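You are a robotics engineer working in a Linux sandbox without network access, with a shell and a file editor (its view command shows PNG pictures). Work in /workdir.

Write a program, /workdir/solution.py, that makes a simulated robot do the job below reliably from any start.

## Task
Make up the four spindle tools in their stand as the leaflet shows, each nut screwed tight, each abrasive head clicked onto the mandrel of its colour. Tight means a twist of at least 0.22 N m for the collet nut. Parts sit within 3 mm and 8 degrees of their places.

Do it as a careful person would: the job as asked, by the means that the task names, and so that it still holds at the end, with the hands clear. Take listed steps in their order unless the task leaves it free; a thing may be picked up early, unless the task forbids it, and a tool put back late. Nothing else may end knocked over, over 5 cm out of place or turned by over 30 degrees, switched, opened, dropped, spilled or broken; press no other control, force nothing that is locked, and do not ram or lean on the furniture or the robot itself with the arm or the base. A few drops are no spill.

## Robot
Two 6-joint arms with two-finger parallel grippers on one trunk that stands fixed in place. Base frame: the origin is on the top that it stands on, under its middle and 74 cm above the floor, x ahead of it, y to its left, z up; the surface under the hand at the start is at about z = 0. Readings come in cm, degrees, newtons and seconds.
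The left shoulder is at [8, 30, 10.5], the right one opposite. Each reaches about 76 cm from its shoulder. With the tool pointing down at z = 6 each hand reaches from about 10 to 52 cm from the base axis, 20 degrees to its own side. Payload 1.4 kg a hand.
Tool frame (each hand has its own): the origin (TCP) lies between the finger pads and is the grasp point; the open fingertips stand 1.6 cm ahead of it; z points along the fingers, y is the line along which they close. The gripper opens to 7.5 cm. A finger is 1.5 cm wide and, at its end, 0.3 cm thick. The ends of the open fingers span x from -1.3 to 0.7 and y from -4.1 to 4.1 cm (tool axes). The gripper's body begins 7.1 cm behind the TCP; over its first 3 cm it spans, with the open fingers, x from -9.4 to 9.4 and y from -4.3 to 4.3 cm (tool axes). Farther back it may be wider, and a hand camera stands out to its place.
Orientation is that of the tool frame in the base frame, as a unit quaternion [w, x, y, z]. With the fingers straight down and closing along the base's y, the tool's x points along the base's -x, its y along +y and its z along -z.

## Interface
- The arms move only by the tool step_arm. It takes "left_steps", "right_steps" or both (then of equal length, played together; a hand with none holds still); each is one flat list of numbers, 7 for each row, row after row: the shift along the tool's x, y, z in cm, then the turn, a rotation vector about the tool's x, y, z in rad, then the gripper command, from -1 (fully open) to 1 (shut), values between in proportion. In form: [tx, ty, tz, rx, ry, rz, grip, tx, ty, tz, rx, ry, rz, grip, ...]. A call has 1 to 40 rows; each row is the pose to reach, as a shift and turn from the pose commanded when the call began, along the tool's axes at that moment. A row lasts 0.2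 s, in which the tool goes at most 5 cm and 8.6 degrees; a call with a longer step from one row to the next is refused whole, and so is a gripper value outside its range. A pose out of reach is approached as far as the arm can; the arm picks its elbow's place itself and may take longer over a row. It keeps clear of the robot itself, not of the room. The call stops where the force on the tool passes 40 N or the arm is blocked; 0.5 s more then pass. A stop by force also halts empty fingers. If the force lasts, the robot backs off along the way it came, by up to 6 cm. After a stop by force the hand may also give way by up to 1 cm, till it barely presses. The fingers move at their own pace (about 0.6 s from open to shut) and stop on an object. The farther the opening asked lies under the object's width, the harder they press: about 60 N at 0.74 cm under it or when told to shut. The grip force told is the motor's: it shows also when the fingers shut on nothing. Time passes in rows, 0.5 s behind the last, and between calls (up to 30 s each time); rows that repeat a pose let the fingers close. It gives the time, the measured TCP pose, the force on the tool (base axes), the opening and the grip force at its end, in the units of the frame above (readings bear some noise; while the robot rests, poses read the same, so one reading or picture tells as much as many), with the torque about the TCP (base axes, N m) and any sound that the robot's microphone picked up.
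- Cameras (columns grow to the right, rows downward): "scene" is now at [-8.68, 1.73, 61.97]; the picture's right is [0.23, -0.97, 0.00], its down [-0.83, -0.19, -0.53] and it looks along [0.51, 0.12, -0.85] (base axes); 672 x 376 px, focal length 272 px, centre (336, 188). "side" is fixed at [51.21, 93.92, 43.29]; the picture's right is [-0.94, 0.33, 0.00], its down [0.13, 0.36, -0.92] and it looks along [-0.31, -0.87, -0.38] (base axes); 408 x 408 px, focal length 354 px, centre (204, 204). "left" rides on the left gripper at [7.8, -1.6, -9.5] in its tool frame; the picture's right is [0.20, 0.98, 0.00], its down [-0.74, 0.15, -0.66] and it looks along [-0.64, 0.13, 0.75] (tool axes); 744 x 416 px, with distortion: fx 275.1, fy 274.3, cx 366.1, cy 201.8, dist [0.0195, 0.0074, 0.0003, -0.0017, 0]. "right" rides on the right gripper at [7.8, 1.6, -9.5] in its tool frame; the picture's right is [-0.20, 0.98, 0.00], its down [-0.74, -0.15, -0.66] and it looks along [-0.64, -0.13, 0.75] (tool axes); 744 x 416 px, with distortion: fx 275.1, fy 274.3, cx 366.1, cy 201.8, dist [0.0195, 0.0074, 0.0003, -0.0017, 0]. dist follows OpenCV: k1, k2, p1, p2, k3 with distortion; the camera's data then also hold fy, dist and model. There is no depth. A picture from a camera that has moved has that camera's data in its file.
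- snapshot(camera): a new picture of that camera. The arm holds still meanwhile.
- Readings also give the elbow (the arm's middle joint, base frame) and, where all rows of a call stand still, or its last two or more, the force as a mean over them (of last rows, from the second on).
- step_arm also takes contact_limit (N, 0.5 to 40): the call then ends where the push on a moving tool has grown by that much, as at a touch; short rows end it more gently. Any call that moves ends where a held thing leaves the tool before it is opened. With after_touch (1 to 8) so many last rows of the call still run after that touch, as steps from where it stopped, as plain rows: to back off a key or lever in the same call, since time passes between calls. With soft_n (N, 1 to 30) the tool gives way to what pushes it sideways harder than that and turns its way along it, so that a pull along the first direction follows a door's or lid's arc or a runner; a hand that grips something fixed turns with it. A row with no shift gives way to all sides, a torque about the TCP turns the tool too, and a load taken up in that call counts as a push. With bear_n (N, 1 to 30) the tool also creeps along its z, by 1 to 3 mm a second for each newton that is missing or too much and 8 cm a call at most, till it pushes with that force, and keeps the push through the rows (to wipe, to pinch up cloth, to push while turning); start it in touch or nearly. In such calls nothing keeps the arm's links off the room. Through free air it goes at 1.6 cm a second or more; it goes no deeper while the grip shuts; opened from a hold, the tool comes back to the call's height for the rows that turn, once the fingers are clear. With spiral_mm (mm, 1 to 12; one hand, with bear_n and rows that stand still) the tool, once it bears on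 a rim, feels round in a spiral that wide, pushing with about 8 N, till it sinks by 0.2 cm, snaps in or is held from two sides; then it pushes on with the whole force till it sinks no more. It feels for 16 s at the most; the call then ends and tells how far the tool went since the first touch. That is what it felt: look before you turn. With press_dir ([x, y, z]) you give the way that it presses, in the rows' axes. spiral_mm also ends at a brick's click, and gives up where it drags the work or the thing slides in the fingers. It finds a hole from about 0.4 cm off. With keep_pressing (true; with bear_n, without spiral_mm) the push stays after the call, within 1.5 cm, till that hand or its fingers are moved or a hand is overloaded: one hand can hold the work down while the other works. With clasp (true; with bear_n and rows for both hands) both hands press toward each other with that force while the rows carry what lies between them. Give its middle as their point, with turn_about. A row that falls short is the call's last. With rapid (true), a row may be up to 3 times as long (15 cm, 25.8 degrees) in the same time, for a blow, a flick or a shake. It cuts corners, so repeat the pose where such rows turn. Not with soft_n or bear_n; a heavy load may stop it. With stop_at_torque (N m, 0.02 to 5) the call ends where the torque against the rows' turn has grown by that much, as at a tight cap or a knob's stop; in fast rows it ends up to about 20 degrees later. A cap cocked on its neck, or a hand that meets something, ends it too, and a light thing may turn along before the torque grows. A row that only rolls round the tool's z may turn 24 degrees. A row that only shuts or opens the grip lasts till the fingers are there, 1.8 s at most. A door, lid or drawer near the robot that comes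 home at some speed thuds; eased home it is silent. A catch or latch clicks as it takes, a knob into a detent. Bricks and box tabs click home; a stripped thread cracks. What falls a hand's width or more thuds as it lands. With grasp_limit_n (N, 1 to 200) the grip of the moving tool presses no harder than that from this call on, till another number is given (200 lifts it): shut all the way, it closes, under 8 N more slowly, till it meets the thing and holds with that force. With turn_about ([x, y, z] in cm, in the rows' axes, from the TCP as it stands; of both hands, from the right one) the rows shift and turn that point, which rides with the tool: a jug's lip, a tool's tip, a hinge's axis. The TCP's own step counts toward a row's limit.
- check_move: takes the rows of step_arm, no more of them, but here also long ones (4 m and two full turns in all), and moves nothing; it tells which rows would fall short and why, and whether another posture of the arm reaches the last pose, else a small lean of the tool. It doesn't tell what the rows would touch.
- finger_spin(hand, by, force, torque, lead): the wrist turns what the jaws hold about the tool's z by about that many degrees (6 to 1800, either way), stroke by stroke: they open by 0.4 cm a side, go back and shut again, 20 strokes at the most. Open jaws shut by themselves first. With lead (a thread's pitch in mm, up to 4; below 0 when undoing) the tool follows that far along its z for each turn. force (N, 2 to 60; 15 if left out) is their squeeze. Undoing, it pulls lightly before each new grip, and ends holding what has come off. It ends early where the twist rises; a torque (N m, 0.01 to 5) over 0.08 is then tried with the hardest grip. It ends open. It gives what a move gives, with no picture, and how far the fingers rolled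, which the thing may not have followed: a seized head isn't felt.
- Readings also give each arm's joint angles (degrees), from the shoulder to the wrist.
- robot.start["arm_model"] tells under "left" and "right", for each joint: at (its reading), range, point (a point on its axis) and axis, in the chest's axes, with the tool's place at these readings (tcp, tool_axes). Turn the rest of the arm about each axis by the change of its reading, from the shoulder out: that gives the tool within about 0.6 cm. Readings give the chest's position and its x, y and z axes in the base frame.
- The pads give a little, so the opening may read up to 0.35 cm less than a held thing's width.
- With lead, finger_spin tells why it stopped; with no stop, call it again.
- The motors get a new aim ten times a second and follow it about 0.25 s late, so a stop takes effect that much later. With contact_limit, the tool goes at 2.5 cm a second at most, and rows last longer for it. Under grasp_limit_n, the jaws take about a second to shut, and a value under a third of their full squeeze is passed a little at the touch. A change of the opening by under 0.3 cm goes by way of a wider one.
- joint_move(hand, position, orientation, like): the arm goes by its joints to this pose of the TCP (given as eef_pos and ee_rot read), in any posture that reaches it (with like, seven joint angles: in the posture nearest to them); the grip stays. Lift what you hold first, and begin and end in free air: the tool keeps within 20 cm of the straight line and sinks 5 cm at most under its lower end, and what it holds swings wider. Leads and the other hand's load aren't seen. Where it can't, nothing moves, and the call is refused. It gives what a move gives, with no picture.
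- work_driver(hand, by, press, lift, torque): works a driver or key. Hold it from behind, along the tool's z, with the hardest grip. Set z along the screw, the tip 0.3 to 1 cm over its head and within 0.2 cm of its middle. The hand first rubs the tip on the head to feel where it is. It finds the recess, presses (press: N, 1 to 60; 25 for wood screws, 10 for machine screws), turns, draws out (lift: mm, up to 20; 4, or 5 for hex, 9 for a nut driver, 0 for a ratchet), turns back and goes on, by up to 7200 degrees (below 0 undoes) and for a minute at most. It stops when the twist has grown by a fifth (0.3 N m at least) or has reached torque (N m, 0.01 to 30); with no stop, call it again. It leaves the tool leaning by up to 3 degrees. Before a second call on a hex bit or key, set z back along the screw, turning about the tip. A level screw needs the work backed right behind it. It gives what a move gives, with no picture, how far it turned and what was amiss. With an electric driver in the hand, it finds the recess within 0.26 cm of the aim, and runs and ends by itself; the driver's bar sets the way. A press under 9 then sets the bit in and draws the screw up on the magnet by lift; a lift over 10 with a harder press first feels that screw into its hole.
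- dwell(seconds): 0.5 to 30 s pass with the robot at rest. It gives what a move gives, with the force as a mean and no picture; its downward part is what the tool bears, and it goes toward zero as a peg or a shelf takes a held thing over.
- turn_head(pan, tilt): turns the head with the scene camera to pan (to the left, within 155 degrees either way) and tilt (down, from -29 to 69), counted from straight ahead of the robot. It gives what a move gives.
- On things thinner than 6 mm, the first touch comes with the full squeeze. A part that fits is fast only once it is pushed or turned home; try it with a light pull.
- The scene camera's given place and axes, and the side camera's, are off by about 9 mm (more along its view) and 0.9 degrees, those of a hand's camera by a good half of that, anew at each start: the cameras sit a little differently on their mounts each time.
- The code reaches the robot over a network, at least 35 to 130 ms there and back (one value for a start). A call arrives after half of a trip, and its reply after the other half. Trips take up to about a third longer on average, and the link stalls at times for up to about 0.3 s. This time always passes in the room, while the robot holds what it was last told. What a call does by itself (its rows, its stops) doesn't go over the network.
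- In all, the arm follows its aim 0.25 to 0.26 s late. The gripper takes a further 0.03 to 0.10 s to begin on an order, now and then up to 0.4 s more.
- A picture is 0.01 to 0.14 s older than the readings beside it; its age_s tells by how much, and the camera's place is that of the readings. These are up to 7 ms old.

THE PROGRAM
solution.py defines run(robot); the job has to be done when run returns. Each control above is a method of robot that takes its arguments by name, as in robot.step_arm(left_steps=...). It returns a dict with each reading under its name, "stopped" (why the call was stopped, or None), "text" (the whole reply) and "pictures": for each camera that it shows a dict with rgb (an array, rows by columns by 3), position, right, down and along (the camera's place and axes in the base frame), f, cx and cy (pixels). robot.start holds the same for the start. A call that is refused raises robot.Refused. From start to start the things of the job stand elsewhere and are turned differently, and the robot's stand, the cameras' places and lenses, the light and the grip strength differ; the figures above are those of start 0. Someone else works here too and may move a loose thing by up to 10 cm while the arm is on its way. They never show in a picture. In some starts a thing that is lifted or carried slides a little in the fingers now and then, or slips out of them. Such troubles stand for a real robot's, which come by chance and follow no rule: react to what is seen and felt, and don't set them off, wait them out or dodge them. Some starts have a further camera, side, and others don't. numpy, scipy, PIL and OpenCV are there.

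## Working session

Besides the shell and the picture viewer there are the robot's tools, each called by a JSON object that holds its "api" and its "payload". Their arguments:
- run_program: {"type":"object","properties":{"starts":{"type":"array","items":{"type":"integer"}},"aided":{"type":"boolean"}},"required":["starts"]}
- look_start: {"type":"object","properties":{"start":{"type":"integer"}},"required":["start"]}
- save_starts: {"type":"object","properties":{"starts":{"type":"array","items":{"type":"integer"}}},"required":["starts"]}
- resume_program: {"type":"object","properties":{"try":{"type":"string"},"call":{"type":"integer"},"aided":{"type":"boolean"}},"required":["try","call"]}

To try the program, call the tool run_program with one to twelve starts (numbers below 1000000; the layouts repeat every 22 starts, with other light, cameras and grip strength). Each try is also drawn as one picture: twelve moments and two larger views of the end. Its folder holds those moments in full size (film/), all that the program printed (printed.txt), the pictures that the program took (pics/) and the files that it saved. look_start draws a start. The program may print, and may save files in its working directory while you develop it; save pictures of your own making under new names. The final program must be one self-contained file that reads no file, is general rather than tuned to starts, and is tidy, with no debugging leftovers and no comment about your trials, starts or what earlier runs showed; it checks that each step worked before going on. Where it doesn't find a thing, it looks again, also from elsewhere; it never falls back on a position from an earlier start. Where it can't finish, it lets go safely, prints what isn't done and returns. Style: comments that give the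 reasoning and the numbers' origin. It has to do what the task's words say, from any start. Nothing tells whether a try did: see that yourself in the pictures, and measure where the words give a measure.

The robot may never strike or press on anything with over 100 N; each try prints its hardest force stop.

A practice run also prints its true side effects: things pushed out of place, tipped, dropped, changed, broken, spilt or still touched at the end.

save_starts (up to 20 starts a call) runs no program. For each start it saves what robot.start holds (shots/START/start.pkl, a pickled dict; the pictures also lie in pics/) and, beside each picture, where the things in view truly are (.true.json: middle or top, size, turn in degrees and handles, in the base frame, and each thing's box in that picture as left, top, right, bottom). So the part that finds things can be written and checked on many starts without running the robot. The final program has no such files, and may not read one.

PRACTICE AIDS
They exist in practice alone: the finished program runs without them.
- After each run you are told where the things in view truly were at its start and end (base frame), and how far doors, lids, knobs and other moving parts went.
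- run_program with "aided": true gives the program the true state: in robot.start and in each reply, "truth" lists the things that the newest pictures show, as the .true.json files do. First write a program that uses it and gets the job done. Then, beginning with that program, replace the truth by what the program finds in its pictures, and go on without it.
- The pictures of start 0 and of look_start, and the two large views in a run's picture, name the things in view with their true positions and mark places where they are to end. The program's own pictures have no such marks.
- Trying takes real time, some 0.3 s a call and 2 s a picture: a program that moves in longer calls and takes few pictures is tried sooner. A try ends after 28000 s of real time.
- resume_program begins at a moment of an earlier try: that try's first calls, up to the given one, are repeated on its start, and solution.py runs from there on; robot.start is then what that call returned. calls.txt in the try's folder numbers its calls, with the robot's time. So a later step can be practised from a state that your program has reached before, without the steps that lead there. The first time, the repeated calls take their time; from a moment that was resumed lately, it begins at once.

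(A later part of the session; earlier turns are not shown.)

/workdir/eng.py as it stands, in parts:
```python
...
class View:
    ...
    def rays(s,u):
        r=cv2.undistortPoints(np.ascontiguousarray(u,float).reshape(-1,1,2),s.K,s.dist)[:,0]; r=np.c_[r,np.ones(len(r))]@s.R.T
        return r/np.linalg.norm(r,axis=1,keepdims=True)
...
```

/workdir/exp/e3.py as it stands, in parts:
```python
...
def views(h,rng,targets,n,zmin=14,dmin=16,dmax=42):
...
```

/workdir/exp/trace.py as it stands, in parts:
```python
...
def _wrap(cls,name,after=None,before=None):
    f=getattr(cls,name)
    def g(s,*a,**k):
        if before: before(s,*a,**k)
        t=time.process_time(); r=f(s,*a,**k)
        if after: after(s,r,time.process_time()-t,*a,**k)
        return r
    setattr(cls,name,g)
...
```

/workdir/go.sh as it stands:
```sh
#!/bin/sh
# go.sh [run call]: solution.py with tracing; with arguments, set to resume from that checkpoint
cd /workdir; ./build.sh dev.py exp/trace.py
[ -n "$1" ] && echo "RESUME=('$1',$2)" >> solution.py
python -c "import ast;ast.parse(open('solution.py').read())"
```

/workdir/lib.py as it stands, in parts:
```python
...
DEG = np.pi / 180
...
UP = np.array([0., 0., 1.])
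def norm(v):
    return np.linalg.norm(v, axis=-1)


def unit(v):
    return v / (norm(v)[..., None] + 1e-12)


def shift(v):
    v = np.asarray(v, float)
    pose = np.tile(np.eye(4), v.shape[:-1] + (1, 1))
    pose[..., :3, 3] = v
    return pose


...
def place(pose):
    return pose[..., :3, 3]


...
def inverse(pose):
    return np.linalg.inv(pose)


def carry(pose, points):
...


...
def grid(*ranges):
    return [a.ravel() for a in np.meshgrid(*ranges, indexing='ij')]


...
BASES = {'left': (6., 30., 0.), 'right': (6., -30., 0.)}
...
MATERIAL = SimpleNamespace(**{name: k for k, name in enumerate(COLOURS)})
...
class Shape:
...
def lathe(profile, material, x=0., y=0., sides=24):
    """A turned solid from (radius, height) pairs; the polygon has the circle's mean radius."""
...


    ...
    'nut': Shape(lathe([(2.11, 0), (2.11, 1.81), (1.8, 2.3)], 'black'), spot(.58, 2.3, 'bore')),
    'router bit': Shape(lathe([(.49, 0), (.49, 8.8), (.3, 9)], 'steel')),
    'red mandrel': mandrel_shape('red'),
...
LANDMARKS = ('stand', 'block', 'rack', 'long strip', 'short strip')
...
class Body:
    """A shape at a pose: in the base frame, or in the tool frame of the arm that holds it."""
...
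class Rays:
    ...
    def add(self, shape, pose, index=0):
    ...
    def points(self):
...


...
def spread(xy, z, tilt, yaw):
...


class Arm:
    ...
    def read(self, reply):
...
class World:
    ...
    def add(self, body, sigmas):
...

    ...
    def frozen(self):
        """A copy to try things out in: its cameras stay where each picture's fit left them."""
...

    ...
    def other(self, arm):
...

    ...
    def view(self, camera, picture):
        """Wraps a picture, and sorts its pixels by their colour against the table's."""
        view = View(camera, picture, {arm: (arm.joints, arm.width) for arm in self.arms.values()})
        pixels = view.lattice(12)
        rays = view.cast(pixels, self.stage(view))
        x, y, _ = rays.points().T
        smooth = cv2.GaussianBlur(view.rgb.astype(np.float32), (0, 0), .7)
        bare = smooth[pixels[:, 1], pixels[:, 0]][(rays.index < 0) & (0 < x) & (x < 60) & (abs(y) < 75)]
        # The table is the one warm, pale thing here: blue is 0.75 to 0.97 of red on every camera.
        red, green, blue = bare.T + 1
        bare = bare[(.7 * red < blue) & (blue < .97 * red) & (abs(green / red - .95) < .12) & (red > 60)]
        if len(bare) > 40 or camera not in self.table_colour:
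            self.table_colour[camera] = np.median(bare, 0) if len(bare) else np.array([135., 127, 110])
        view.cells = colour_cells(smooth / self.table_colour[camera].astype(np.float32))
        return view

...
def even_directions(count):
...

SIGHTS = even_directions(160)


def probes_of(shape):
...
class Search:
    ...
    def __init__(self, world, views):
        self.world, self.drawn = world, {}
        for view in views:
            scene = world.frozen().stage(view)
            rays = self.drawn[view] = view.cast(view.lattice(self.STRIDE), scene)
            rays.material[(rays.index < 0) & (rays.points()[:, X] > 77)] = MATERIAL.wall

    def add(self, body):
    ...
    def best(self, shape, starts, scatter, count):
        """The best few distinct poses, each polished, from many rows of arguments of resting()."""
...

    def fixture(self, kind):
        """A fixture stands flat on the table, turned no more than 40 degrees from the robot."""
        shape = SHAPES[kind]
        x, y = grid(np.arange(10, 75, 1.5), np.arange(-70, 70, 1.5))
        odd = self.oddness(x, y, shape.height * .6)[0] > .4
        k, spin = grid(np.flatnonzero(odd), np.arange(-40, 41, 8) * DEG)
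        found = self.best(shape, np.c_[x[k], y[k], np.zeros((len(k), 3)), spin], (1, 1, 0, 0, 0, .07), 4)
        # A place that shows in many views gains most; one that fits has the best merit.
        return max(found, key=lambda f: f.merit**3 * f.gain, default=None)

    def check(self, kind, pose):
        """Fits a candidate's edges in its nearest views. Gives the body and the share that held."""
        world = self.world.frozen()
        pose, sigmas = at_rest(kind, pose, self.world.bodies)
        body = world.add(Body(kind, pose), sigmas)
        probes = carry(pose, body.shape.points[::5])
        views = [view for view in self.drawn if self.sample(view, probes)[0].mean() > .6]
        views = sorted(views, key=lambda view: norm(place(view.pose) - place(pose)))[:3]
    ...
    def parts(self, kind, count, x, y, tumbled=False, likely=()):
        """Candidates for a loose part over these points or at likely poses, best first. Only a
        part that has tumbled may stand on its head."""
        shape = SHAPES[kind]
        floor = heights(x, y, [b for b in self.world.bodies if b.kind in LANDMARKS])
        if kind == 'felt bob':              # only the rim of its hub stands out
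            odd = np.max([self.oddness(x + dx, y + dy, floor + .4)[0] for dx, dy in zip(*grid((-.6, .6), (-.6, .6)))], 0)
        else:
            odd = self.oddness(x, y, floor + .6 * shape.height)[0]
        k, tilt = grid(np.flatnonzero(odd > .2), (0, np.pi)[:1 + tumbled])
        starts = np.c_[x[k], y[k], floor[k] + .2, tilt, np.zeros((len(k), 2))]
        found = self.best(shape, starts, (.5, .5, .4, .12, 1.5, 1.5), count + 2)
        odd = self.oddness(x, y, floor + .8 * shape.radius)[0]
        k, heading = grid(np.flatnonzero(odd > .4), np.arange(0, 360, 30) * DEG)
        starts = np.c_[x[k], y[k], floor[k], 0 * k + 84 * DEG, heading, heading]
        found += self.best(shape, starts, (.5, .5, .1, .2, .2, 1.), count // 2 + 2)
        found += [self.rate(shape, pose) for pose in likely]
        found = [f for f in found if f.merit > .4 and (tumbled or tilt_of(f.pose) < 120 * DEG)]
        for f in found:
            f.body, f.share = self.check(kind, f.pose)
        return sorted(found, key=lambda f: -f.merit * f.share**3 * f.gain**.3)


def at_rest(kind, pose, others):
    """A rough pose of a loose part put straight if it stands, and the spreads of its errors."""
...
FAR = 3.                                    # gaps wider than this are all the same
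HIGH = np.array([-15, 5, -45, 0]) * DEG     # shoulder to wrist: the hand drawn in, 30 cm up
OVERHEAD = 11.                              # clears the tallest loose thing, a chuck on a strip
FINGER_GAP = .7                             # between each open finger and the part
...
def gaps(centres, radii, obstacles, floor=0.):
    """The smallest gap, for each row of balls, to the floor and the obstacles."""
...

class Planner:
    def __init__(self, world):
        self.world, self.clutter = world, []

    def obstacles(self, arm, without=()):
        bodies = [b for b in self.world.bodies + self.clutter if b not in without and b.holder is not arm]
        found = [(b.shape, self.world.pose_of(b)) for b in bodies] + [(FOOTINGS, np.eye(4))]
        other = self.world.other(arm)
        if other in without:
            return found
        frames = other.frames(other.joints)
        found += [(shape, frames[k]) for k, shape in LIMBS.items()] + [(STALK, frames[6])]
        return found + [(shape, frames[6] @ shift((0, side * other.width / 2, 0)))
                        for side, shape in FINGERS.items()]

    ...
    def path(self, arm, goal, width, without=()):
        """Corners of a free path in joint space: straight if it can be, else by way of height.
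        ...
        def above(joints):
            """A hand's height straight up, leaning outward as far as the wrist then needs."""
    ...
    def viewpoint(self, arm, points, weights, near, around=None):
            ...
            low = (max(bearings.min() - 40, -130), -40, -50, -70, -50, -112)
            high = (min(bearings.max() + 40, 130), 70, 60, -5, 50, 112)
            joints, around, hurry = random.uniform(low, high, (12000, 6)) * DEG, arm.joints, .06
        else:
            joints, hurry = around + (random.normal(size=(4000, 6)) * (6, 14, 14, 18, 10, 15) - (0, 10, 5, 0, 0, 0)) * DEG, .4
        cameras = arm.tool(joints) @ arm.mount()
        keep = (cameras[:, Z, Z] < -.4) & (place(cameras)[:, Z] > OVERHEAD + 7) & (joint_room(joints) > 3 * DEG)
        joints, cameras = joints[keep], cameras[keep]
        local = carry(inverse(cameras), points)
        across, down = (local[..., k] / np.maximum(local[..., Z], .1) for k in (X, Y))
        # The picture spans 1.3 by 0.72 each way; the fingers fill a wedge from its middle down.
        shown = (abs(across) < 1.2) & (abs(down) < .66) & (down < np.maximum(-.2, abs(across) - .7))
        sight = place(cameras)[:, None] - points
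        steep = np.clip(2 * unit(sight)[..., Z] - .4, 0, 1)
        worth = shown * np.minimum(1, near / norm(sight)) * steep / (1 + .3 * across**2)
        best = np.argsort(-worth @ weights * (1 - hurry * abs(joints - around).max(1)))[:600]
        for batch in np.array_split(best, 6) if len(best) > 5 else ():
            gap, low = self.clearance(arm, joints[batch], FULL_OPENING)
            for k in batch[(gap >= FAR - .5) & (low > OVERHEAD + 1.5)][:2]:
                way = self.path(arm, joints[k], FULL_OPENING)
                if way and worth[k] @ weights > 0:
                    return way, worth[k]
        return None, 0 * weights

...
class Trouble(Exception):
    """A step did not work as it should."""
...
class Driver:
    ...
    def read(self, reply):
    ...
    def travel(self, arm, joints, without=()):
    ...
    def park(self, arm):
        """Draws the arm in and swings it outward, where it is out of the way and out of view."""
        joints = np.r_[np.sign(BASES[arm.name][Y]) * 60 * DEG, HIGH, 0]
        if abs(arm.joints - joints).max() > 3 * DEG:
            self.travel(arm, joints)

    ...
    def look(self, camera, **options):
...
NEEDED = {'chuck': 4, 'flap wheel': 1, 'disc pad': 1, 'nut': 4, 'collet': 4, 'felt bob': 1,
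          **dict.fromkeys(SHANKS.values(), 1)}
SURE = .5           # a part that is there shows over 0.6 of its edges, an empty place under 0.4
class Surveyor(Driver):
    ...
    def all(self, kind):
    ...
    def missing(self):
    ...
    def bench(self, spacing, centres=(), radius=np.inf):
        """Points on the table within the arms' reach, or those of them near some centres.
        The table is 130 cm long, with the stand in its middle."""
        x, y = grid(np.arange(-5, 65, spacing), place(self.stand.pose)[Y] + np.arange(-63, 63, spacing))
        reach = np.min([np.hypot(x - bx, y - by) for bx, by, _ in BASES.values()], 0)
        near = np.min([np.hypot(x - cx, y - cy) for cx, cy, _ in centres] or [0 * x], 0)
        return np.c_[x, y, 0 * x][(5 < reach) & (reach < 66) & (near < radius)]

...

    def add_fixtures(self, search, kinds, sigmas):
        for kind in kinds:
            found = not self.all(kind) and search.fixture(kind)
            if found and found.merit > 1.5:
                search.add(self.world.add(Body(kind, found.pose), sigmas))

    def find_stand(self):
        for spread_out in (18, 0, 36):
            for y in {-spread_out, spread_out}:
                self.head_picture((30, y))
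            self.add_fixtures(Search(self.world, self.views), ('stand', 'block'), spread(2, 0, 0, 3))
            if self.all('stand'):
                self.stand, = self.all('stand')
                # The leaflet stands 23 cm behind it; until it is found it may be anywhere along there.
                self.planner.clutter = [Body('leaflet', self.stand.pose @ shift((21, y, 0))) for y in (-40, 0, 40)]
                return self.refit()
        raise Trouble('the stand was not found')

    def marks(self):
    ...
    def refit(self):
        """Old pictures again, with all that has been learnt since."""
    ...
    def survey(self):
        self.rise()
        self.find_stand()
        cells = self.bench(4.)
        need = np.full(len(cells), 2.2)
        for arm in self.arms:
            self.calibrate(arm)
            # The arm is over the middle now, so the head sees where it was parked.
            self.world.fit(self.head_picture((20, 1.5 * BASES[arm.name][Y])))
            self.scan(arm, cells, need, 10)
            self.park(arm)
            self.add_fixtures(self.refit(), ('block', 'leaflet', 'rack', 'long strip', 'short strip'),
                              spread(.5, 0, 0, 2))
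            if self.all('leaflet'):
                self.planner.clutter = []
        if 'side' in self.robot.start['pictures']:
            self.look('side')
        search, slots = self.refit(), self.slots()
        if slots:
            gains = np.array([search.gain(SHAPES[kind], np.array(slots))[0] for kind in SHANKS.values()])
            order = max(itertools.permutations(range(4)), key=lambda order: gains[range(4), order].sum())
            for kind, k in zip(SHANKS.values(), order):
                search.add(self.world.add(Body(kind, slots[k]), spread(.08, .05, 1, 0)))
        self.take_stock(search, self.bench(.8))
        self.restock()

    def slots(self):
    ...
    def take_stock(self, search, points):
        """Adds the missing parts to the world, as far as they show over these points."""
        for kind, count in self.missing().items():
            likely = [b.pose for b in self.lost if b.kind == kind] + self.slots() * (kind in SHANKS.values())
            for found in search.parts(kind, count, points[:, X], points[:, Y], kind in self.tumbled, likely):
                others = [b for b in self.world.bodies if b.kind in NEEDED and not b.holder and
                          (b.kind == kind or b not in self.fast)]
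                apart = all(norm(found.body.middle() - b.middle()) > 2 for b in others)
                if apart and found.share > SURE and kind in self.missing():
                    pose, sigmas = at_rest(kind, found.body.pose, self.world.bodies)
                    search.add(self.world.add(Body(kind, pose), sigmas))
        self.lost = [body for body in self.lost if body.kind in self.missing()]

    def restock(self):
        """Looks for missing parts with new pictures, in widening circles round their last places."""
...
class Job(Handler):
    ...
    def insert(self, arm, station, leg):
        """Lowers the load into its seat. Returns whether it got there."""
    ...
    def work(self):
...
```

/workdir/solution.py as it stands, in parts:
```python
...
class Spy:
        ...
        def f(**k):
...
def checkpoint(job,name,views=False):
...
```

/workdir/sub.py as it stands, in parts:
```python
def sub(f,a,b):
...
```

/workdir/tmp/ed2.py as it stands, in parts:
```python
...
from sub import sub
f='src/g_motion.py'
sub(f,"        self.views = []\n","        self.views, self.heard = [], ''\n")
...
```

```bash
cd /workdir && cat src/j_job.py src/z_run.py; cat dev.py exp/trace.py rep.py dbg.py crop.py sub.py
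```

```text
# ---------------------------------------------------------------------------------------------
# The job. The leaflet's steps are: all chucks into the stand, all collets into the chucks, each
# shank to the label of its tool, all nuts screwed on, and each head on to its mandrel.
# ---------------------------------------------------------------------------------------------

CHUCK, COLLET, SHANK, NUT, HEAD = range(5)
# How high above the chuck's tip the lower end of each part comes to rest, as measured.
SEATS = {COLLET: 7.43, SHANK: 6.25, NUT: 9.25}
MANDREL_SHOULDER = 7.2
NUT_SNUG, NUT_PITCH = 8.82, .15
# The twist to reach, in N m: the 0.22 asked for, up to 0.2 of friction in the reading, and some.
NUT_TORQUE = .55


class Station:
    """One hole of the stand: the kinds of part that belong there, and the parts that are in."""

    def __init__(self, stand, y, colour):
        self.stand, self.y, self.parts, self.tight = stand, y, [], False
        self.kinds = ['chuck', 'collet', SHANKS[colour], 'nut'] + ([HEADS[colour]] if colour in HEADS else [])

    def seat(self, level):
        if level == CHUCK:
            return self.stand.pose @ shift((0, self.y, STAND_TOP - FLANGE_LOW))
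        if level == HEAD:
            return shift(place(self.parts[SHANK].pose @ shift(UP * MANDREL_SHOULDER)))
        return shift(place(self.parts[CHUCK].pose @ shift(UP * SEATS[level])))

    def mouth(self, level):
        """The point where a part first meets what it goes into or on to."""
        if level == CHUCK:
            return place(self.stand.pose @ shift((0, self.y, STAND_TOP)))
        below = self.parts[min(level - 1, SHANK)]
        return place(below.pose @ shift(UP * below.shape.height))


class Job(Handler):
    def press(self, arm, force, spiral=None):
        """Pushes the load straight down, feeling round for the hole if a spiral (mm) is given."""
        options = {'spiral_mm': spiral} if spiral else {}
        self.rows(arm, [arm.joints] * (3 if spiral else 10), bear_n=force,
                  press_dir=(-arm.tool()[Z, :3]).tolist(), **options)

    def insert(self, arm, station, leg):
        """Lowers the load into its seat. Returns whether it got there."""
        level, body = len(station.parts), arm.load

        def pose_at(point):
            return shift(point - place(leg.pose)) @ leg.pose

        def short():
            return place(self.world.pose_of(body))[Z] - place(station.seat(level))[Z]

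        for _ in range(3):
            self.settle(arm, self.aim(arm, pose_at(station.mouth(level) + UP * .5)))
            self.check_load(arm)
            if norm((place(self.world.pose_of(body)) - station.mouth(level))[:2]) < .12:
                break
        # The fingertips would meet the chuck, so the collet falls its last few millimetres.
        spare = .3 if level == COLLET else 0
        self.heard = ''
        self.slide(arm, self.aim(arm, pose_at(place(station.seat(level)) + UP * (spare - .15))), .5, contact_limit=TOUCH)
        if level == HEAD:
            # The catch takes at about 12 N, once the pin is 0.4 cm in.
            for _ in range(2):
                if 'snap' not in self.heard:
                    self.press(arm, 20, 3 if short() > .75 else None)
            return 'snap' in self.heard
        for _ in range(2):
            if short() > spare + .15:
                self.press(arm, 8, 3 if short() > 1 else None)
        if level == CHUCK and .3 < short() < 1:
            # The flange rides on the rails; turning it to and fro lets its flats drop between them.
            for angle in (8, -16, 24, -32):
                if short() > .3:
                    self.slide(arm, self.aim(arm, nudged(self.world.pose_of(body), (0, 0, -.3, 0, 0, angle * DEG))), rest=2)
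        return short() < spare + .3

    def seated(self, arm, station, body):
        """Whether a picture shows the part in its place. The task allows 3 mm and 8 degrees."""
        level = len(station.parts)
        seat = station.seat(level)
        body.pose = laid_on(body.pose, seat)
        share = self.examine(arm, body, spread(.12, .25, 1.5, 3))
        if share is None and self.view_station(arm, station):
            share = self.examine(arm, body, spread(.12, .25, 1.5, 3))
        if share is not None and share < SURE:
            self.tumbled.add(body.kind)
            self.lose(body)
            return False
        off = place(body.pose) - place(station.seat(level))
        return norm(off[:2]) < .3 and (-.7 if level == NUT else -.3) < off[Z] < .25 and tilt_of(body.pose) < 6 * DEG

    def view_station(self, arm, station):
        points = station.mouth(CHUCK) + np.array([(x, y, z) for x, y, z in zip(*grid((-3, 3), (-3, 3), (0, 6, 12)))])
        way, _ = self.planner.viewpoint(arm, points, np.ones(len(points)), 20)
        if way:
            self.follow(arm, way)
        return bool(way)

    def mount(self, station, leg):
        """Carries a part one leg of its way, and seats it if that leg ends at the station."""
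        leg = self.pick(leg)
        arm, body = leg.arm, leg.body
        self.bring(leg)
        if not leg.last:
            return self.set_down(arm, leg.pose)
        for _ in range(3):
            if self.insert(arm, station, leg):
                break
            self.withdraw(arm, station.mouth(len(station.parts))[Z] + 1 - place(self.world.pose_of(body))[Z])
        else:
            raise Trouble(f'the {body.kind} would not go in')
        self.let_go(arm)
        if not self.seated(arm, station, body):
            raise Trouble(f'the {body.kind} is not in its place')
        station.parts.append(body)
        self.fast.append(body)

    def plan_strokes(self, nut):
        """The arm, and the longest run of its poses round the nut, clockwise. Straight down is
        out of the wrist's range here, so the hand leans and goes round on a cone."""
        leans, rise, best = np.arange(10, 45, 6) * DEG, self.rise_for(nut, nut.pose), (0, None, None)
        for arm, lean in itertools.product(self.arms, leans):
            grasps = grasp_of('nut', lean, -SPINS)
            cost = self.planner.strain(arm, nut, shift(place(nut.pose)), grasps, rise)
            for first, count in itertools.product(range(len(SPINS)), range(4, 14)):
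                run = (first + np.arange(count)) % len(SPINS)
                best = max(best, (count - 2 * cost[run].max() - 2 * lean, arm, grasps[run]), key=lambda b: b[0])
        if not best[1]:
            raise Trouble('there is no room to turn the nut')
        return best[1:]

    def screw(self, station):
        """Turns the nut down, stroke by stroke, and tightens it."""
        nut, chuck = station.parts[NUT], station.parts[CHUCK]
        arm, grasps = self.plan_strokes(nut)
        rise, wide = self.rise_for(nut, nut.pose), GRIPS['nut'].width + 2 * FINGER_GAP

        def stroke(height):
            return arm.joints_for(shift(place(chuck.pose @ shift(UP * height))) @ grasps)

        def torque():
            return self.reply[arm.name + '_torque'][Z]

        height = place(nut.pose)[Z] - place(chuck.pose)[Z]
        self.park(self.world.other(arm))
        self.opening[arm] = wide
        self.travel(arm, stroke(height + rise)[0])
        self.look(arm.name)
        try:
            self.slide(arm, arm.tool(stroke(height)[0]), .8)
            # Three turns run the nut down; one more may pass before the thread catches.
            for _ in range(int(6 * len(SPINS) / (len(grasps) - 1))):
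                self.settle(arm, arm.tool(stroke(height)[0]))
                if abs(self.grip(arm, 0) - GRIPS['nut'].width) > .5:
                    raise Trouble('the fingers did not shut on the nut')
                height = max(height - NUT_PITCH * (len(grasps) - 1) / len(SPINS), NUT_SNUG)
                joints = stroke(height - .05)
                fine = np.array([np.interp(np.arange(0, len(joints) - 1, .3), range(len(joints)), q) for q in joints.T]).T
                stopped = self.rows(arm, fine[2::2], stop_at_torque=.2)
                at = norm(fine - arm.joints).argmin()
                for step in fine[at + 1:at + 13] if stopped else ():
                    if torque() < NUT_TORQUE:
                        self.rows(arm, [step] * 3)
                station.tight = bool(stopped) and torque() >= NUT_TORQUE
                self.grip(arm, wide)
                if station.tight:
                    break
                self.rows(arm, joints[norm(joints - arm.joints).argmin()::-1])
        finally:
            self.grip(arm, wide)
            self.withdraw(arm, rise)
        nut.pose = chuck.pose @ shift(UP * NUT_SNUG)
        self.examine(arm, nut, spread(.05, .3, 1, 0))
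        # A twist that rises while the nut is still high means that it is cocked, not tight.
        station.tight &= place(nut.pose)[Z] - place(chuck.pose)[Z] < NUT_SNUG + .2
        if not station.tight:
            raise Trouble('the nut did not tighten')

    def next_leg(self, stations):
        """The next station and leg. Parts and stations are paired from left to right."""
        level, pairs = len(stations[0].parts), []
        for kind in dict.fromkeys(station.kinds[level] for station in stations):
            parts = sorted((b for b in self.all(kind) if b not in self.fast), key=lambda b: -b.middle()[Y])
            pairs += zip([station for station in stations if station.kinds[level] == kind], parts)
        # What one part blocks is free once that part is gone, so the easy ones go first.
        for relay, limit in ((False, 4), (True, np.inf)):
            for station, body in pairs:
                leg = self.plan_leg(body, station.seat(level), relay)
                if leg.cost < limit:
                    return station, leg
        raise Trouble(f'no {stations[0].kinds[level]} was found within reach')

    def unload(self, arm):
        """Puts the load down on the table, however it sits in the fingers."""
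        body = arm.load
        for spot in sorted(self.free_spots(body), key=lambda spot: norm(spot - place(arm.tool()))):
            poses = turn(Z, SPINS) @ shift(-body.middle(self.world.pose_of(body))) @ self.world.pose_of(body)
            poses = np.concatenate([poses, [laid_on(pose, shift(place(pose))) for pose in poses]])
            poses = shift(spot - UP * carry(poses, body.shape.points)[..., Z].min(1)[:, None]) @ poses
            grasp = inverse(body.pose)[None]
            costs = [self.planner.strain(arm, body, pose, grasp, 4)[0] + 5 * tilt_of(pose) for pose in poses]
            if np.isfinite(min(costs)):
                pose = poses[np.argmin(costs)]
                self.travel(arm, arm.joints_for(shift(UP * 4) @ pose @ grasp[0]))
                self.tumbled.add(body.kind)
                return self.set_down(arm, pose)
        raise Trouble(f'there is no place to put the {body.kind} down')

    def recover(self, trouble):
        """After any trouble: empty hands, and every part found again."""
        for arm in self.arms:
            if arm.load and arm.width < .3:
                self.lose(arm.load)
            if arm.load:
                self.unload(arm)
        self.restock()

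    def assemble(self):
        for level in (CHUCK, COLLET, SHANK, NUT, HEAD):
            troubles = 0
            while troubles < 10:
                waiting = [s for s in self.stations if len(s.parts) == level < len(s.kinds) and (s.tight or level < HEAD)]
                slack = [s for s in self.stations if len(s.parts) == NUT + 1 == level + 1 and not s.tight]
                try:
                    if self.trouble or self.lost:
                        trouble, self.trouble = self.trouble, None
                        self.recover(trouble)
                    if slack:
                        self.screw(slack[0])
                    elif waiting:
                        station, leg = self.next_leg(waiting)
                        self.mount(station, leg)
                        troubles += .5 * (not leg.last)
                    else:
                        break
                except Trouble as trouble:
                    self.trouble, troubles = trouble, troubles + 1

    def work(self):
        self.trouble = None
        self.survey()
        self.stations = [Station(self.stand, y, colour) for y, colour in zip(STATIONS, LABEL_COLOURS)]
        self.finish()

    def finish(self):
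        self.assemble()
        for arm in self.arms:
            self.park(arm)
        for station in self.stations:
            for kind in station.kinds[len(station.parts):]:
                print(f'Not done: the {kind} of the {station.kinds[SHANK]} is not in.')
            if len(station.parts) > NUT and not station.tight:
                print(f'Not done: the nut of the {station.kinds[SHANK]} is not tight.')


def run(robot):
    Job(robot).work()
# ---- development harness (not part of the final program)
import pickle,time,traceback,os,sys
np.set_printoptions(precision=2,suppress=True,linewidth=170)
def pstr(T): return f"({T[0,3]:.2f},{T[1,3]:.2f},{T[2,3]:.2f}) t{tilt_of(T)/DEG:.1f} y{heading_of(T)/DEG:.1f}"
_LOG=open('log.txt','w')
def log(*a): print(*a,file=_LOG,flush=True)
def extra(r): return [l for l in r['text'].split('\n') if not l.startswith(('left_','right_','chest','head pan','t:')) and 'joints allow' not in l]
class Spy:
    Refused=None
    def __init__(s,robot): s.r=robot; s.start=robot.start; s.Refused=robot.Refused; s.n=0; s.t=0; s.calls=[]
    def __getattr__(s,name):
        def f(**k):
            r=getattr(s.r,name)(**k); s.n+=1; s.t=r.get('t',s.t)
            s.calls.append((name,{a:b for a,b in k.items()},{a:b for a,b in r.items() if a!='pictures'}))
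            if name not in('snapshot','turn_head') and (r['stopped'] or extra(r)): log(f'  [{s.n}] {name}',{a:b for a,b in k.items() if 'steps' not in a},r['stopped'],extra(r))
            return r
        return f
def draw(w,v,s=1.,gamma=.75):
    scene=w.frozen().stage(v); I=cv2.resize((255*(v.rgb[...,::-1]/255.)**gamma).astype(np.uint8),None,fx=s,fy=s,interpolation=cv2.INTER_CUBIC)
    o=v.outline(scene,[k for k,(b,_) in enumerate(scene) if b.kind!='robot'],5/s)
    if o is not None:
        for k in np.unique(o.index):
            for u in v.project(carry(scene[k][1],o.local[o.index==k])): cv2.circle(I,tuple(int(a) for a in ((u+.5)*s-.5)*16),10,(0,255,0),-1,cv2.LINE_AA,4)
    return I
_fit=World.fit; _pic=Driver.picture; _parts=Search.parts; JOB=None
def fit(s,view,bodies=None,fingers=False):
    real=s.cameras[view.camera] in s.slots; T0=view.pose.copy(); r=_fit(s,view,bodies,fingers)
    if real and not getattr(view,'logged',0):
        view.logged=1; d=as_step(inverse(T0)@view.pose)
        log(f"  [{getattr(view,'n',0)}] {view.camera} {'' if view.fitted else 'UNFIT'} {norm(d[:3]):.2f}/{norm(d[3:])/DEG:.2f}",' '.join(f"{b.kind[:3]}{'H' if b.holder else ''}{n}:{x:.2f}" for b,(n,x) in r.items() if n>25))
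        cv2.imwrite(f"o{getattr(view,'n',0):04d}_{view.camera}.jpg",draw(s,view,1.5),[1,85])
    return r
def pic(s,camera): v=_pic(s,camera); v.n=s.robot.n; return v
def parts(s,kind,*a,**k):
    t=time.process_time(); F=_parts(s,kind,*a,**k)
    log('  search',kind,f'{time.process_time()-t:.0f}s',' | '.join(f"({f.body.pose[0,3]:.0f},{f.body.pose[1,3]:.0f},{f.body.pose[2,3]:.1f}) t{tilt_of(f.body.pose)/DEG:.0f} g{f.gain:.0f} m{f.merit:.1f} s{f.share:.2f}" for f in F[:7])); return F
World.fit=fit; Driver.picture=pic; Search.parts=parts
class _P(pickle.Pickler):
    def persistent_id(s,o):
        if isinstance(o,Spy): return 'robot'
        if isinstance(o,Shape): return next((k for k,x in SHAPES.items() if x is o),None)
        if isinstance(o,type) and globals().get(o.__name__) is o: return 'class '+o.__name__
def checkpoint(job,name,views=False):
    V=job.views; job.views=V if views else []
    _P(open(f'{name}_{job.robot.n}.ck','wb')).dump(job); job.views=V; log(f'CHECKPOINT {name} call {job.robot.n} t={job.robot.t:.0f} cpu={time.process_time():.0f}')
def restore(f,robot):
    class U(pickle.Unpickler):
        def persistent_load(s,k): return robot if k=='robot' else globals()[k[6:]] if k.startswith('class ') else SHAPES[k]
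    return U(open(f,'rb')).load()
def run(robot):
    spy=Spy(robot)
    try: main(spy)
    except Exception: print(traceback.format_exc()[-900:]); log(traceback.format_exc())
    pickle.dump(spy.calls,open('calls.pkl','wb')); print(f'calls {spy.n} t={spy.t:.0f} cpu={time.process_time():.0f}')
# ---- tracing of the job (practice only)
import resource
TROUBLES=[]
def _wrap(cls,name,after=None,before=None):
    f=getattr(cls,name)
    def g(s,*a,**k):
        if before: before(s,*a,**k)
        t=time.process_time(); r=f(s,*a,**k)
        if after: after(s,r,time.process_time()-t,*a,**k)
        return r
    setattr(cls,name,g)
def L(s,*a): log(f'[{s.robot.n} t{s.robot.t:.0f}]',*a)
def FT(s,arm): r=s.reply; n=arm.name; return f"w{arm.width} F{r[n+'_contact_force']} T{r[n+'_torque']}"
def _init(s,*a):
    Exception.__init__(s,*a); f=sys._getframe(1); j=f.f_locals.get('self'); n=getattr(getattr(j,'robot',None),'n',0)
    TROUBLES.append(f'{n}:{a[0][:60]}'); log(f'TROUBLE [{n}]',*a)
Trouble.__init__=_init
Trouble.__reduce__=lambda s:(str,(s.args[0],))
def stock(s): log('STOCK',' | '.join(f'{b.kind} {pstr(b.pose)}' for b in s.world.bodies),'MISSING',s.missing())
_wrap(Job,'survey',lambda s,r,t:(stock(s),L(s,f'survey cpu {t:.0f}')))
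_wrap(Job,'restock',before=lambda s:s.missing() and L(s,'RESTOCK',s.missing(),[pstr(b.pose) for b in s.lost]))
_wrap(Job,'take_stock',lambda s,r,t,*a:L(s,'stock taken; missing',s.missing()))
_wrap(Job,'lose',before=lambda s,b:(L(s,'LOSE',b.kind,pstr(s.world.pose_of(b))),TROUBLES.append(f'{s.robot.n}:lose {b.kind}')))
_wrap(Job,'plan_leg',lambda s,r,t,b,*a,**k:L(s,f"leg {b.kind} {pstr(b.pose)} {r.arm.name} lean{180-tilt_of(r.grasp)/DEG:.0f} cost {r.cost:.1f}",'' if r.last else 'RELAY '+pstr(r.pose),f'cpu{t:.1f}'))
_wrap(Job,'examine',lambda s,r,t,arm,b,sig,poses=():L(s,f"see {b.kind}{' H' if b.holder else ''} {pstr(b.pose)} share {r if r is None else round(r,2)} of{len(poses)}",'-> '+pstr(s.world.pose_of(b)) if b.holder else ''))
_wrap(Job,'take',lambda s,r,t,arm,b:L(s,'took',pstr(b.pose),FT(s,arm)))
_wrap(Job,'press',lambda s,r,t,arm,*a:L(s,'pressed',a,pstr(s.world.pose_of(arm.load)),FT(s,arm)),lambda s,arm,*a:L(s,'press from',pstr(s.world.pose_of(arm.load)),FT(s,arm)))
_wrap(Job,'insert',lambda s,r,t,arm,st,leg:L(s,'INSERT',leg.body.kind,r,pstr(s.world.pose_of(leg.body)),'seat',pstr(st.seat(len(st.parts))),FT(s,arm)))
_wrap(Job,'seated',lambda s,r,t,arm,st,b:L(s,'SEATED',b.kind,r,place(b.pose)-place(st.seat(len(st.parts))),f'tilt {tilt_of(b.pose)/DEG:.1f}'))
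_wrap(Job,'plan_strokes',lambda s,r,t,n:L(s,'strokes',r[0].name,len(r[1]),f'lean{180-tilt_of(r[1][0])/DEG:.0f} cpu{t:.1f}'))
_wrap(Job,'screw',lambda s,r,t,st:L(s,'TIGHT',place(st.parts[NUT].pose)-place(st.parts[CHUCK].pose)),lambda s,st:checkpoint(s,'screw'))
_wrap(Job,'next_leg',before=lambda s,st:checkpoint(s,'leg'))
def _rows(s,r,t,arm,q,**o):
    if 'stop_at_torque' in o or (len(q)==3 and not o and not arm.load and arm.width<4.4 and s.opening[arm]==0): L(s,'  twist',bool(r),pstr(arm.tool()),FT(s,arm))
_wrap(Job,'rows',_rows)
def run(robot):
    spy=Spy(robot); job=None
    try:
        if RESUME:
            f=glob.glob(f'/workdir/runs/{RESUME[0]}/*_{RESUME[1]}.ck')[0]; job=restore(f,spy); spy.n=RESUME[1]; job.finish()
        else: job=Job(spy); job.work()
    except Exception: print(traceback.format_exc()[-700:]); log(traceback.format_exc())
    pickle.dump(spy.calls,open('calls.pkl','wb'))
    if job and getattr(job,'stations',0): stock(job); print('parts',[len(s.parts) for s in job.stations],'tight',sum(s.tight for s in job.stations))
    print(f'calls {spy.n} cpu={time.process_time():.0f} rss={resource.getrusage(0).ru_maxrss//1000}',len(TROUBLES),'troubles',TROUBLES[:6])
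import glob
RESUME=None
"""Offline access to a run's pictures: shots(run) -> [(call, camera, picture, reply)]; ck(file) -> job."""
from dbg import *
import lib
def shots(run):
    calls=pickle.load(open(f'runs/{run}/calls.pkl','rb')); out=[]; last=None
    files=sorted([f for f in glob.glob(f'runs/{run}/pics/*.png') if not os.path.basename(f).startswith('000_')],key=lambda f:int(os.path.basename(f).split('_')[0]))
    for n,(name,k,r) in enumerate(calls,1):
        if 'left_eef_pos' in r: last=r
        if name=='snapshot':
            f=files.pop(0); assert f.endswith(k['camera']+'.png'),(f,k)
            out.append((n,k['camera'],f,last))
    return out
def picture(f):
    p=json.load(open(f[:-4]+'.json')); p['rgb']=cv2.imread(f)[...,::-1].copy(); return p
def view_of(w,s):
    for a in w.arms.values(): a.read(s[3])
    v=w.view(s[1],picture(s[2])); v.n=s[0]; return v
def ck(f):
    class U(pickle.Unpickler):
        def persistent_load(s,k): return None if k=='robot' else getattr(lib,k[6:]) if k.startswith('class ') else SHAPES[k]
    return U(open(f,'rb')).load()
import pickle,glob,json,os,time,sys
from lib import *
from mont import mont
import data
np.set_printoptions(precision=2,suppress=True,linewidth=170)
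def mkview(w,p):
    for a in w.arms.values(): a.read(p['last'])
    v=w.view(p['cam'],p); v.file=os.path.basename(p['file']); return v
def draw(w,v,s=1.,scene=None,gamma=.75):
    scene=scene or w.stage(v); I=cv2.resize((255*(v.rgb[...,::-1]/255.)**gamma).astype(np.uint8),None,fx=s,fy=s,interpolation=cv2.INTER_CUBIC)
    o=v.outline(scene,[k for k,(b,_) in enumerate(scene) if b.kind!='robot'],4/s)
    if o is not None:
        for k in np.unique(o.index):
            for u in v.project(carry(scene[k][1],o.local[o.index==k])): cv2.circle(I,tuple(int(a) for a in ((u+.5)*s-.5)*16),9,(0,255,0),-1,cv2.LINE_AA,4)
    m=(v.cast(v.lattice(4),scene).material==MATERIAL.robot).reshape(-1,len(np.arange(2,v.size[0],4)))
    m=cv2.resize(m.astype(np.uint8),I.shape[1::-1],interpolation=cv2.INTER_NEAREST)>0; I[m,2]=np.minimum(I[m,2].astype(int)+50,255)
    return I
def pstr(T): return f"({T[0,3]:.2f},{T[1,3]:.2f},{T[2,3]:.2f}) t{tilt_of(T)/DEG:.1f} y{np.arctan2(T[1,0],T[0,0])/DEG:.1f}"
NAME={'collet chuck':'chuck','spring collet':'collet','collet nut':'nut'}
def truth(s): return [(NAME.get(t['name'],t['name']),np.array(t['centre']),t) for t in json.load(open(f'shots/{s%22}/pics/000_scene.true.json'))['things']]
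"""crop.py run x0 y0 x1 y1 scale cols calls... : overlays (1.5x coords /1.5) side by side -> tmp/a.png"""
import sys,glob,cv2
from mont import mont
run=sys.argv[1]; x0,y0,x1,y1=[int(1.5*float(a)) for a in sys.argv[2:6]]; s=float(sys.argv[6])/1.5; cols=int(sys.argv[7]); C=sys.argv[8:]
mont([cv2.resize(cv2.imread(glob.glob(f'runs/{run}/o{int(c):04d}_*.jpg')[0])[y0:y1,x0:x1],None,fx=s,fy=s,interpolation=cv2.INTER_CUBIC if s>1 else cv2.INTER_AREA) for c in C],cols,'tmp/a.png',C)
def sub(f,a,b):
    f='/workdir/'+f; s=open(f).read(); assert s.count(a)==1,(f,a,s.count(a)); open(f,'w').write(s.replace(a,b))
```

```bash
cd /workdir && ls runs | tail -12 && ls runs/021_start6 | grep -v '^o0' | head -50; cat data.py mont.py slips.py; df -h . | tail -1; free -m
```

```text
013_start6
014_start6
015_start6
016_start6
017_start6
018_start6
019_start6
020_start6
021_start10
021_start2
021_start6
021_start8
calls.pkl
calls.txt
film
film.png
leg_108.ck
leg_129.ck
leg_151.ck
leg_171.ck
leg_196.ck
leg_220.ck
leg_244.ck
leg_266.ck
leg_288.ck
leg_306.ck
leg_334.ck
leg_414.ck
leg_497.ck
leg_583.ck
leg_66.ck
leg_665.ck
leg_686.ck
leg_707.ck
leg_84.ck
log.txt
pics
printed.txt
screw_355.ck
screw_435.ck
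screw_520.ck
screw_601.ck
solution.py
import pickle,glob,cv2,json,os
from kin import *
def load(run,cams=('left','right')):
    L=pickle.load(open(f'{run}/log.pkl','rb')); out=[]
    files={c:sorted(glob.glob(f'{run}/pics/*_{c}.png'),key=lambda f:int(os.path.basename(f).split('_')[0])) for c in cams}
    files={c:[f for f in v if not os.path.basename(f).startswith('000_')] for c,v in files.items()}
    last=L[0][2]
    for e in L[1:]:
        if 'left_eef_pos' in e[2]: last=e[2]
        if e[0]=='snapshot' and e[1]['camera'] in cams:
            c=e[1]['camera']; p=dict(e[2]['pictures'][c]); f=files[c].pop(0)
            p.update(cam=c,file=f,rgb=cv2.imread(f)[...,::-1].copy(),last=last,R=Ro.from_matrix(np.array([p['right'],p['down'],p['along']]).T).as_matrix(),c=np.array(p['position']))
            if c in BASE: p.update(q=e[2]['q'][c],pose=e[2]['pose'][c],cmd=e[3][c])
            out.append(p)
    return out
def Kof(p): return np.array([[p['f'],0,p['cx']],[0,p.get('fy',p['f']),p['cy']],[0,0,1]]),np.array(p.get('dist',np.zeros(5)),float)
import sys,cv2,numpy as np
def mont(ims,cols,out,labels=None):
    h=max(i.shape[0] for i in ims); w=max(i.shape[1] for i in ims)
    rows=(len(ims)+cols-1)//cols
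    M=np.zeros((rows*h,cols*w,3),np.uint8)
    for k,i in enumerate(ims):
        r,c=divmod(k,cols); M[r*h:r*h+i.shape[0],c*w:c*w+i.shape[1]]=i
        if labels: cv2.putText(M,str(labels[k]),(c*w+5,r*h+20),0,0.6,(0,255,0),2)
    cv2.imwrite(out,M)
if __name__=='__main__':
    out=sys.argv[1]; cols=int(sys.argv[2]); s=float(sys.argv[3])
    mont([cv2.resize(cv2.imread(f),None,fx=s,fy=s,interpolation=cv2.INTER_CUBIC if s>1 else cv2.INTER_AREA) for f in sys.argv[4:]],cols,out,[f.split('/')[-1] for f in sys.argv[4:]])
import re,sys,glob,numpy as np
for f in sorted(glob.glob(f'runs/{sys.argv[1]}*/log.txt')):
    last=None; out=[]
    for l in open(f):
        m=re.match(r'\[(\d+) t\d+\] (took|see (.*) H) \((.*?)\) t([\d.]+) y\S+ (share (\S+))?',l)
        if not m: continue
        p=np.array([*map(float,m[4].split(',')),float(m[5])])
        if m[2]!='took' and last is not None and (np.hypot(p[0]-last[0],p[2]-last[2])>float(sys.argv[2]) or abs(p[3]-last[3])>3): out.append(f'{m[1]} {m[3][:6]} {np.round(p-last,2)[[0,2,3]].tolist()} s{m[7]}')
        last=p
    print(f.split('/')[1],' | '.join(out))
/dev/vda        252G  2.5G   79G   4% /
               total        used        free      shared  buff/cache   available
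Mem:            3984         231        3843          13          66        3753
Swap:              0           0           0
```

View /workdir/start0/pics/000_scene.png

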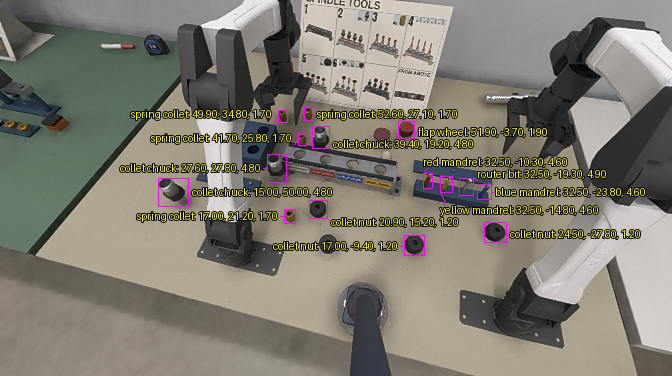

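```bash
cd /workdir && cp -r src tmp/src_ctx4 && cat > tmp/ed1.py <<'EOF'
from sub import sub
# router bit
sub('src/b_models.py',"""    'router bit': Shape(lathe([(.49, 0), (.49, 8.8), (.3, 9)], 'steel')),""",
"""    'router bit': Shape(lathe([(.49, 0), (.49, 6)], 'steel'), lathe([(.47, 6), (.47, 8.7), (.2, 9)], 'black')),""")
# the other arm, parked
sub('src/f_planning.py',"""        other = self.world.other(arm)
        if other in without:
            return found
        frames = other.frames(other.joints)
""","""        other = self.world.other(arm)
        frames = other.frames(PARKED[other.name] if other in without else other.joints)
""")
sub('src/f_planning.py',"""    def obstacles(self, arm, without=()):
""","""    def obstacles(self, arm, without=()):
        \"\"\"All that an arm may run into. To be without the other arm is to have it parked.\"\"\"
""")
sub('src/f_planning.py',"""OVERHEAD = 11. ""","""PARKED = {name: np.r_[np.sign(y) * 60 * DEG, HIGH, 0] for name, (_, y, _) in BASES.items()}
OVERHEAD = 11. """)
sub('src/g_motion.py',"""        joints = np.r_[np.sign(BASES[arm.name][Y]) * 60 * DEG, HIGH, 0]
        if abs(arm.joints - joints).max() > 3 * DEG:
            self.travel(arm, joints)""","""        if abs(arm.joints - PARKED[arm.name]).max() > 3 * DEG:
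            self.travel(arm, PARKED[arm.name])""")
# viewpoint in batches
sub('src/f_planning.py',"""        local = carry(inverse(cameras), points)
        across, down = (local[..., k] / np.maximum(local[..., Z], .1) for k in (X, Y))
        # The picture spans 1.3 by 0.72 each way; the fingers fill a wedge from its middle down.
        shown = (abs(across) < 1.2) & (abs(down) < .66) & (down < np.maximum(-.2, abs(across) - .7))
        sight = place(cameras)[:, None] - points
        steep = np.clip(2 * unit(sight)[..., Z] - .4, 0, 1)
        worth = shown * np.minimum(1, near / norm(sight)) * steep / (1 + .3 * across**2)
""","""        worth = np.vstack([worth_seeing(points, batch, near) for batch in np.array_split(cameras, 30)])
""")
sub('src/f_planning.py',"""class Planner:
""","""def worth_seeing(points, cameras, near):
    \"\"\"How well a hand's camera sees each point from each pose: best from close by and above.\"\"\"
    local = carry(inverse(cameras), points)
    across, down = (local[..., k] / np.maximum(local[..., Z], .1) for k in (X, Y))
    # The picture spans 1.3 by 0.72 each way; the fingers fill a wedge from its middle down.
    shown = (abs(across) < 1.2) & (abs(down) < .66) & (down < np.maximum(-.2, abs(across) - .7))
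    distance = norm(local)
    steep = np.clip(2 * (place(cameras)[:, Z:] - points[:, Z]) / distance - .4, 0, 1)
    return (shown * np.minimum(1, near / distance) * steep / (1 + .3 * across**2)).astype(np.float32)


class Planner:
""")
# search
sub('src/e_search.py',"""            rays.material[(rays.index < 0) & (rays.points()[:, X] > 77)] = MATERIAL.wall
""","""            x, y, _ = rays.points().T
            middle = next((place(b.pose)[Y] for b in world.bodies if b.kind == 'stand'), y)
            rays.material[(rays.index < 0) & (x > TABLE_BACK)] = MATERIAL.wall
            rays.material[(rays.index < 0) & ((x < TABLE_FRONT) | (abs(y - middle) > TABLE_HALF))] = MATERIAL.robot
""")
sub('src/e_search.py',"""SIGHTS = even_directions(160)
""","""SIGHTS = even_directions(160)
TABLE_FRONT, TABLE_BACK, TABLE_HALF = -6, 77, 64            # the stand is in the middle of its length
""")
sub('src/e_search.py',"""    def fixture(self, kind):
        \"\"\"A fixture stands flat on the table, turned no more than 40 degrees from the robot.\"\"\"""","""    def fixtures(self, kind):
        \"\"\"Candidates for a fixture, which stands flat and turned no more than 40 degrees.\"\"\"""")
sub('src/e_search.py',"""        return max(found, key=lambda f: f.merit**3 * f.gain, default=None)

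    def check(self, kind, pose):
        \"\"\"Fits a candidate's edges in its nearest views. Gives the body and the share that held.\"\"\"
        world = self.world.frozen()
        pose, sigmas = at_rest(kind, pose, self.world.bodies)
        body = world.add(Body(kind, pose), sigmas)
        probes = carry(pose, body.shape.points[::5])
""","""        return sorted((f for f in found if f.merit > 1), key=lambda f: -f.merit**3 * f.gain)

    def check(self, kind, pose, sigmas):
        \"\"\"Fits a candidate's edges in its nearest views. Gives the body and the share that held.\"\"\"
        world = self.world.frozen()
        body = world.add(Body(kind, pose), sigmas)
        probes = carry(pose, body.shape.points[::len(body.shape.points) // 30 + 1])
""")
sub('src/e_search.py',"""            f.body, f.share = self.check(kind, f.pose)
""","""            f.body, f.share = self.check(kind, *at_rest(kind, f.pose, self.world.bodies))
""")
sub('src/f_planning.py',"""def worth_seeing(""","""def overlap(one, other):
    \"\"\"Whether the axis of either body runs through the other.\"\"\"
    return any(gaps(carry(a.pose, np.outer((.2, .5, .8), UP * a.shape.height)), 0, [(b.shape, b.pose)], -FAR) < .2
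               for a, b in ((one, other), (other, one)))


def worth_seeing(""")
sub('src/h_survey.py',"""        \"\"\"Points on the table within the arms' reach, or those of them near some centres.
        The table is 130 cm long, with the stand in its middle.\"\"\"
        x, y = grid(np.arange(-5, 65, spacing), place(self.stand.pose)[Y] + np.arange(-63, 63, spacing))
""","""        \"\"\"Points on the table within the arms' reach, or those of them near some centres.\"\"\"
        x, y = grid(np.arange(TABLE_FRONT + 3, TABLE_BACK, spacing),
                    place(self.stand.pose)[Y] + np.arange(1 - TABLE_HALF, TABLE_HALF, spacing))
""")
sub('src/h_survey.py',"""    def add_fixtures(self, search, kinds, sigmas):
        for kind in kinds:
            found = not self.all(kind) and search.fixture(kind)
            if found and found.merit > 1.5:
                search.add(self.world.add(Body(kind, found.pose), sigmas))

""","")
sub('src/h_survey.py',"""            self.add_fixtures(Search(self.world, self.views), ('stand', 'block'), spread(2, 0, 0, 3))
            if self.all('stand'):
                self.stand, = self.all('stand')
                # The leaflet stands 23 cm behind it; until it is found it may be anywhere along there.
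                self.planner.clutter = [Body('leaflet', self.stand.pose @ shift((21, y, 0))) for y in (-40, 0, 40)]
                return self.refit()
        raise Trouble('the stand was not found')
""","""            search = Search(self.world, self.views)
            for kind in ('stand', 'block'):
                for found in search.fixtures(kind)[:1]:
                    if found.merit > 1.5 and not self.all(kind):
                        search.add(self.world.add(Body(kind, found.pose), spread(2, 0, 0, 3)))
            if self.all('stand'):
                self.stand, = self.all('stand')
                # Until the leaflet is found it may be anywhere from 16 cm behind the stand on.
                self.planner.clutter = [Body('leaflet', self.stand.pose @ shift((16, y, 0))) for y in (-40, 0, 40)]
                return self.refit()
        raise Trouble('the stand was not found')

    def find_fixtures(self):
        \"\"\"The blue fixtures look alike, so each place goes to the kind whose edges fit it best.\"\"\"
        search, sigmas, candidates = self.refit(), spread(.5, 0, 0, 2), []
        for kind in LANDMARKS:
            for found in search.fixtures(kind) if not self.all(kind) else ():
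                found.body, found.share = search.check(kind, found.pose, sigmas)
                candidates.append(found)
        for found in sorted(candidates, key=lambda f: -f.share * f.merit):
            if found.share > SURE and not any(b.kind == found.body.kind or overlap(b, found.body) for b in self.world.bodies):
                self.world.add(found.body, sigmas)
        for found in search.fixtures('leaflet')[:1]:
            self.world.add(Body('leaflet', found.pose), sigmas)
            self.planner.clutter = []
""")
sub('src/h_survey.py',"""            self.park(arm)
            self.add_fixtures(self.refit(), ('block', 'leaflet', 'rack', 'long strip', 'short strip'),
                              spread(.5, 0, 0, 2))
            if self.all('leaflet'):
                self.planner.clutter = []
        if 'side' in self.robot.start['pictures']:
            self.look('side')
        search, slots = self.refit(), self.slots()
""","""            self.park(arm)
        if 'side' in self.robot.start['pictures']:
            self.look('side')
        self.find_fixtures()
        self.find_parts()
        self.restock()

    def find_parts(self):
        search, slots = self.refit(), self.slots()
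""")
sub('src/h_survey.py',"""        self.take_stock(search, self.bench(.8))
        self.restock()
""","""        self.take_stock(search, self.bench(.8))
""")
sub('src/h_survey.py',"""                apart = all(norm(found.body.middle() - b.middle()) > 2 for b in others)
                if apart and found.share > SURE and kind in self.missing():
""","""                sure = found.share > SURE or (found.share > .35 and found.merit > 2.2)
                if sure and kind in self.missing() and not any(overlap(found.body, b) for b in others):
""")
sub('exp/trace.py',"""_wrap(Job,'restock',""","""_wrap(Job,'find_fixtures',before=lambda s:SURVEY and checkpoint(s,'survey',True))
_wrap(Job,'restock',""")
sub('exp/trace.py',"""        else: job=Job(spy); job.work()""","""        elif SURVEY: job=Job(spy); job.survey(); print('missing',job.missing(),[b.kind for b in job.world.bodies if b.kind not in NEEDED])
        else: job=Job(spy); job.work()""")
sub('exp/trace.py',"RESUME=None","RESUME=SURVEY=None")
EOF
python - <<'EOF'
import sys; sys.path.insert(0,'.'); exec(open('tmp/ed1.py').read())
EOF
./go.sh && echo "SURVEY=1" >> solution.py && export OMP_NUM_THREADS=1 && python -c "
from lib import *
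a=Body('nut',np.eye(4)); print(overlap(a,Body('collet',shift((1,0,0)))),overlap(a,Body('collet',shift((3.4,0,0)))))"
```

```text
True False
```

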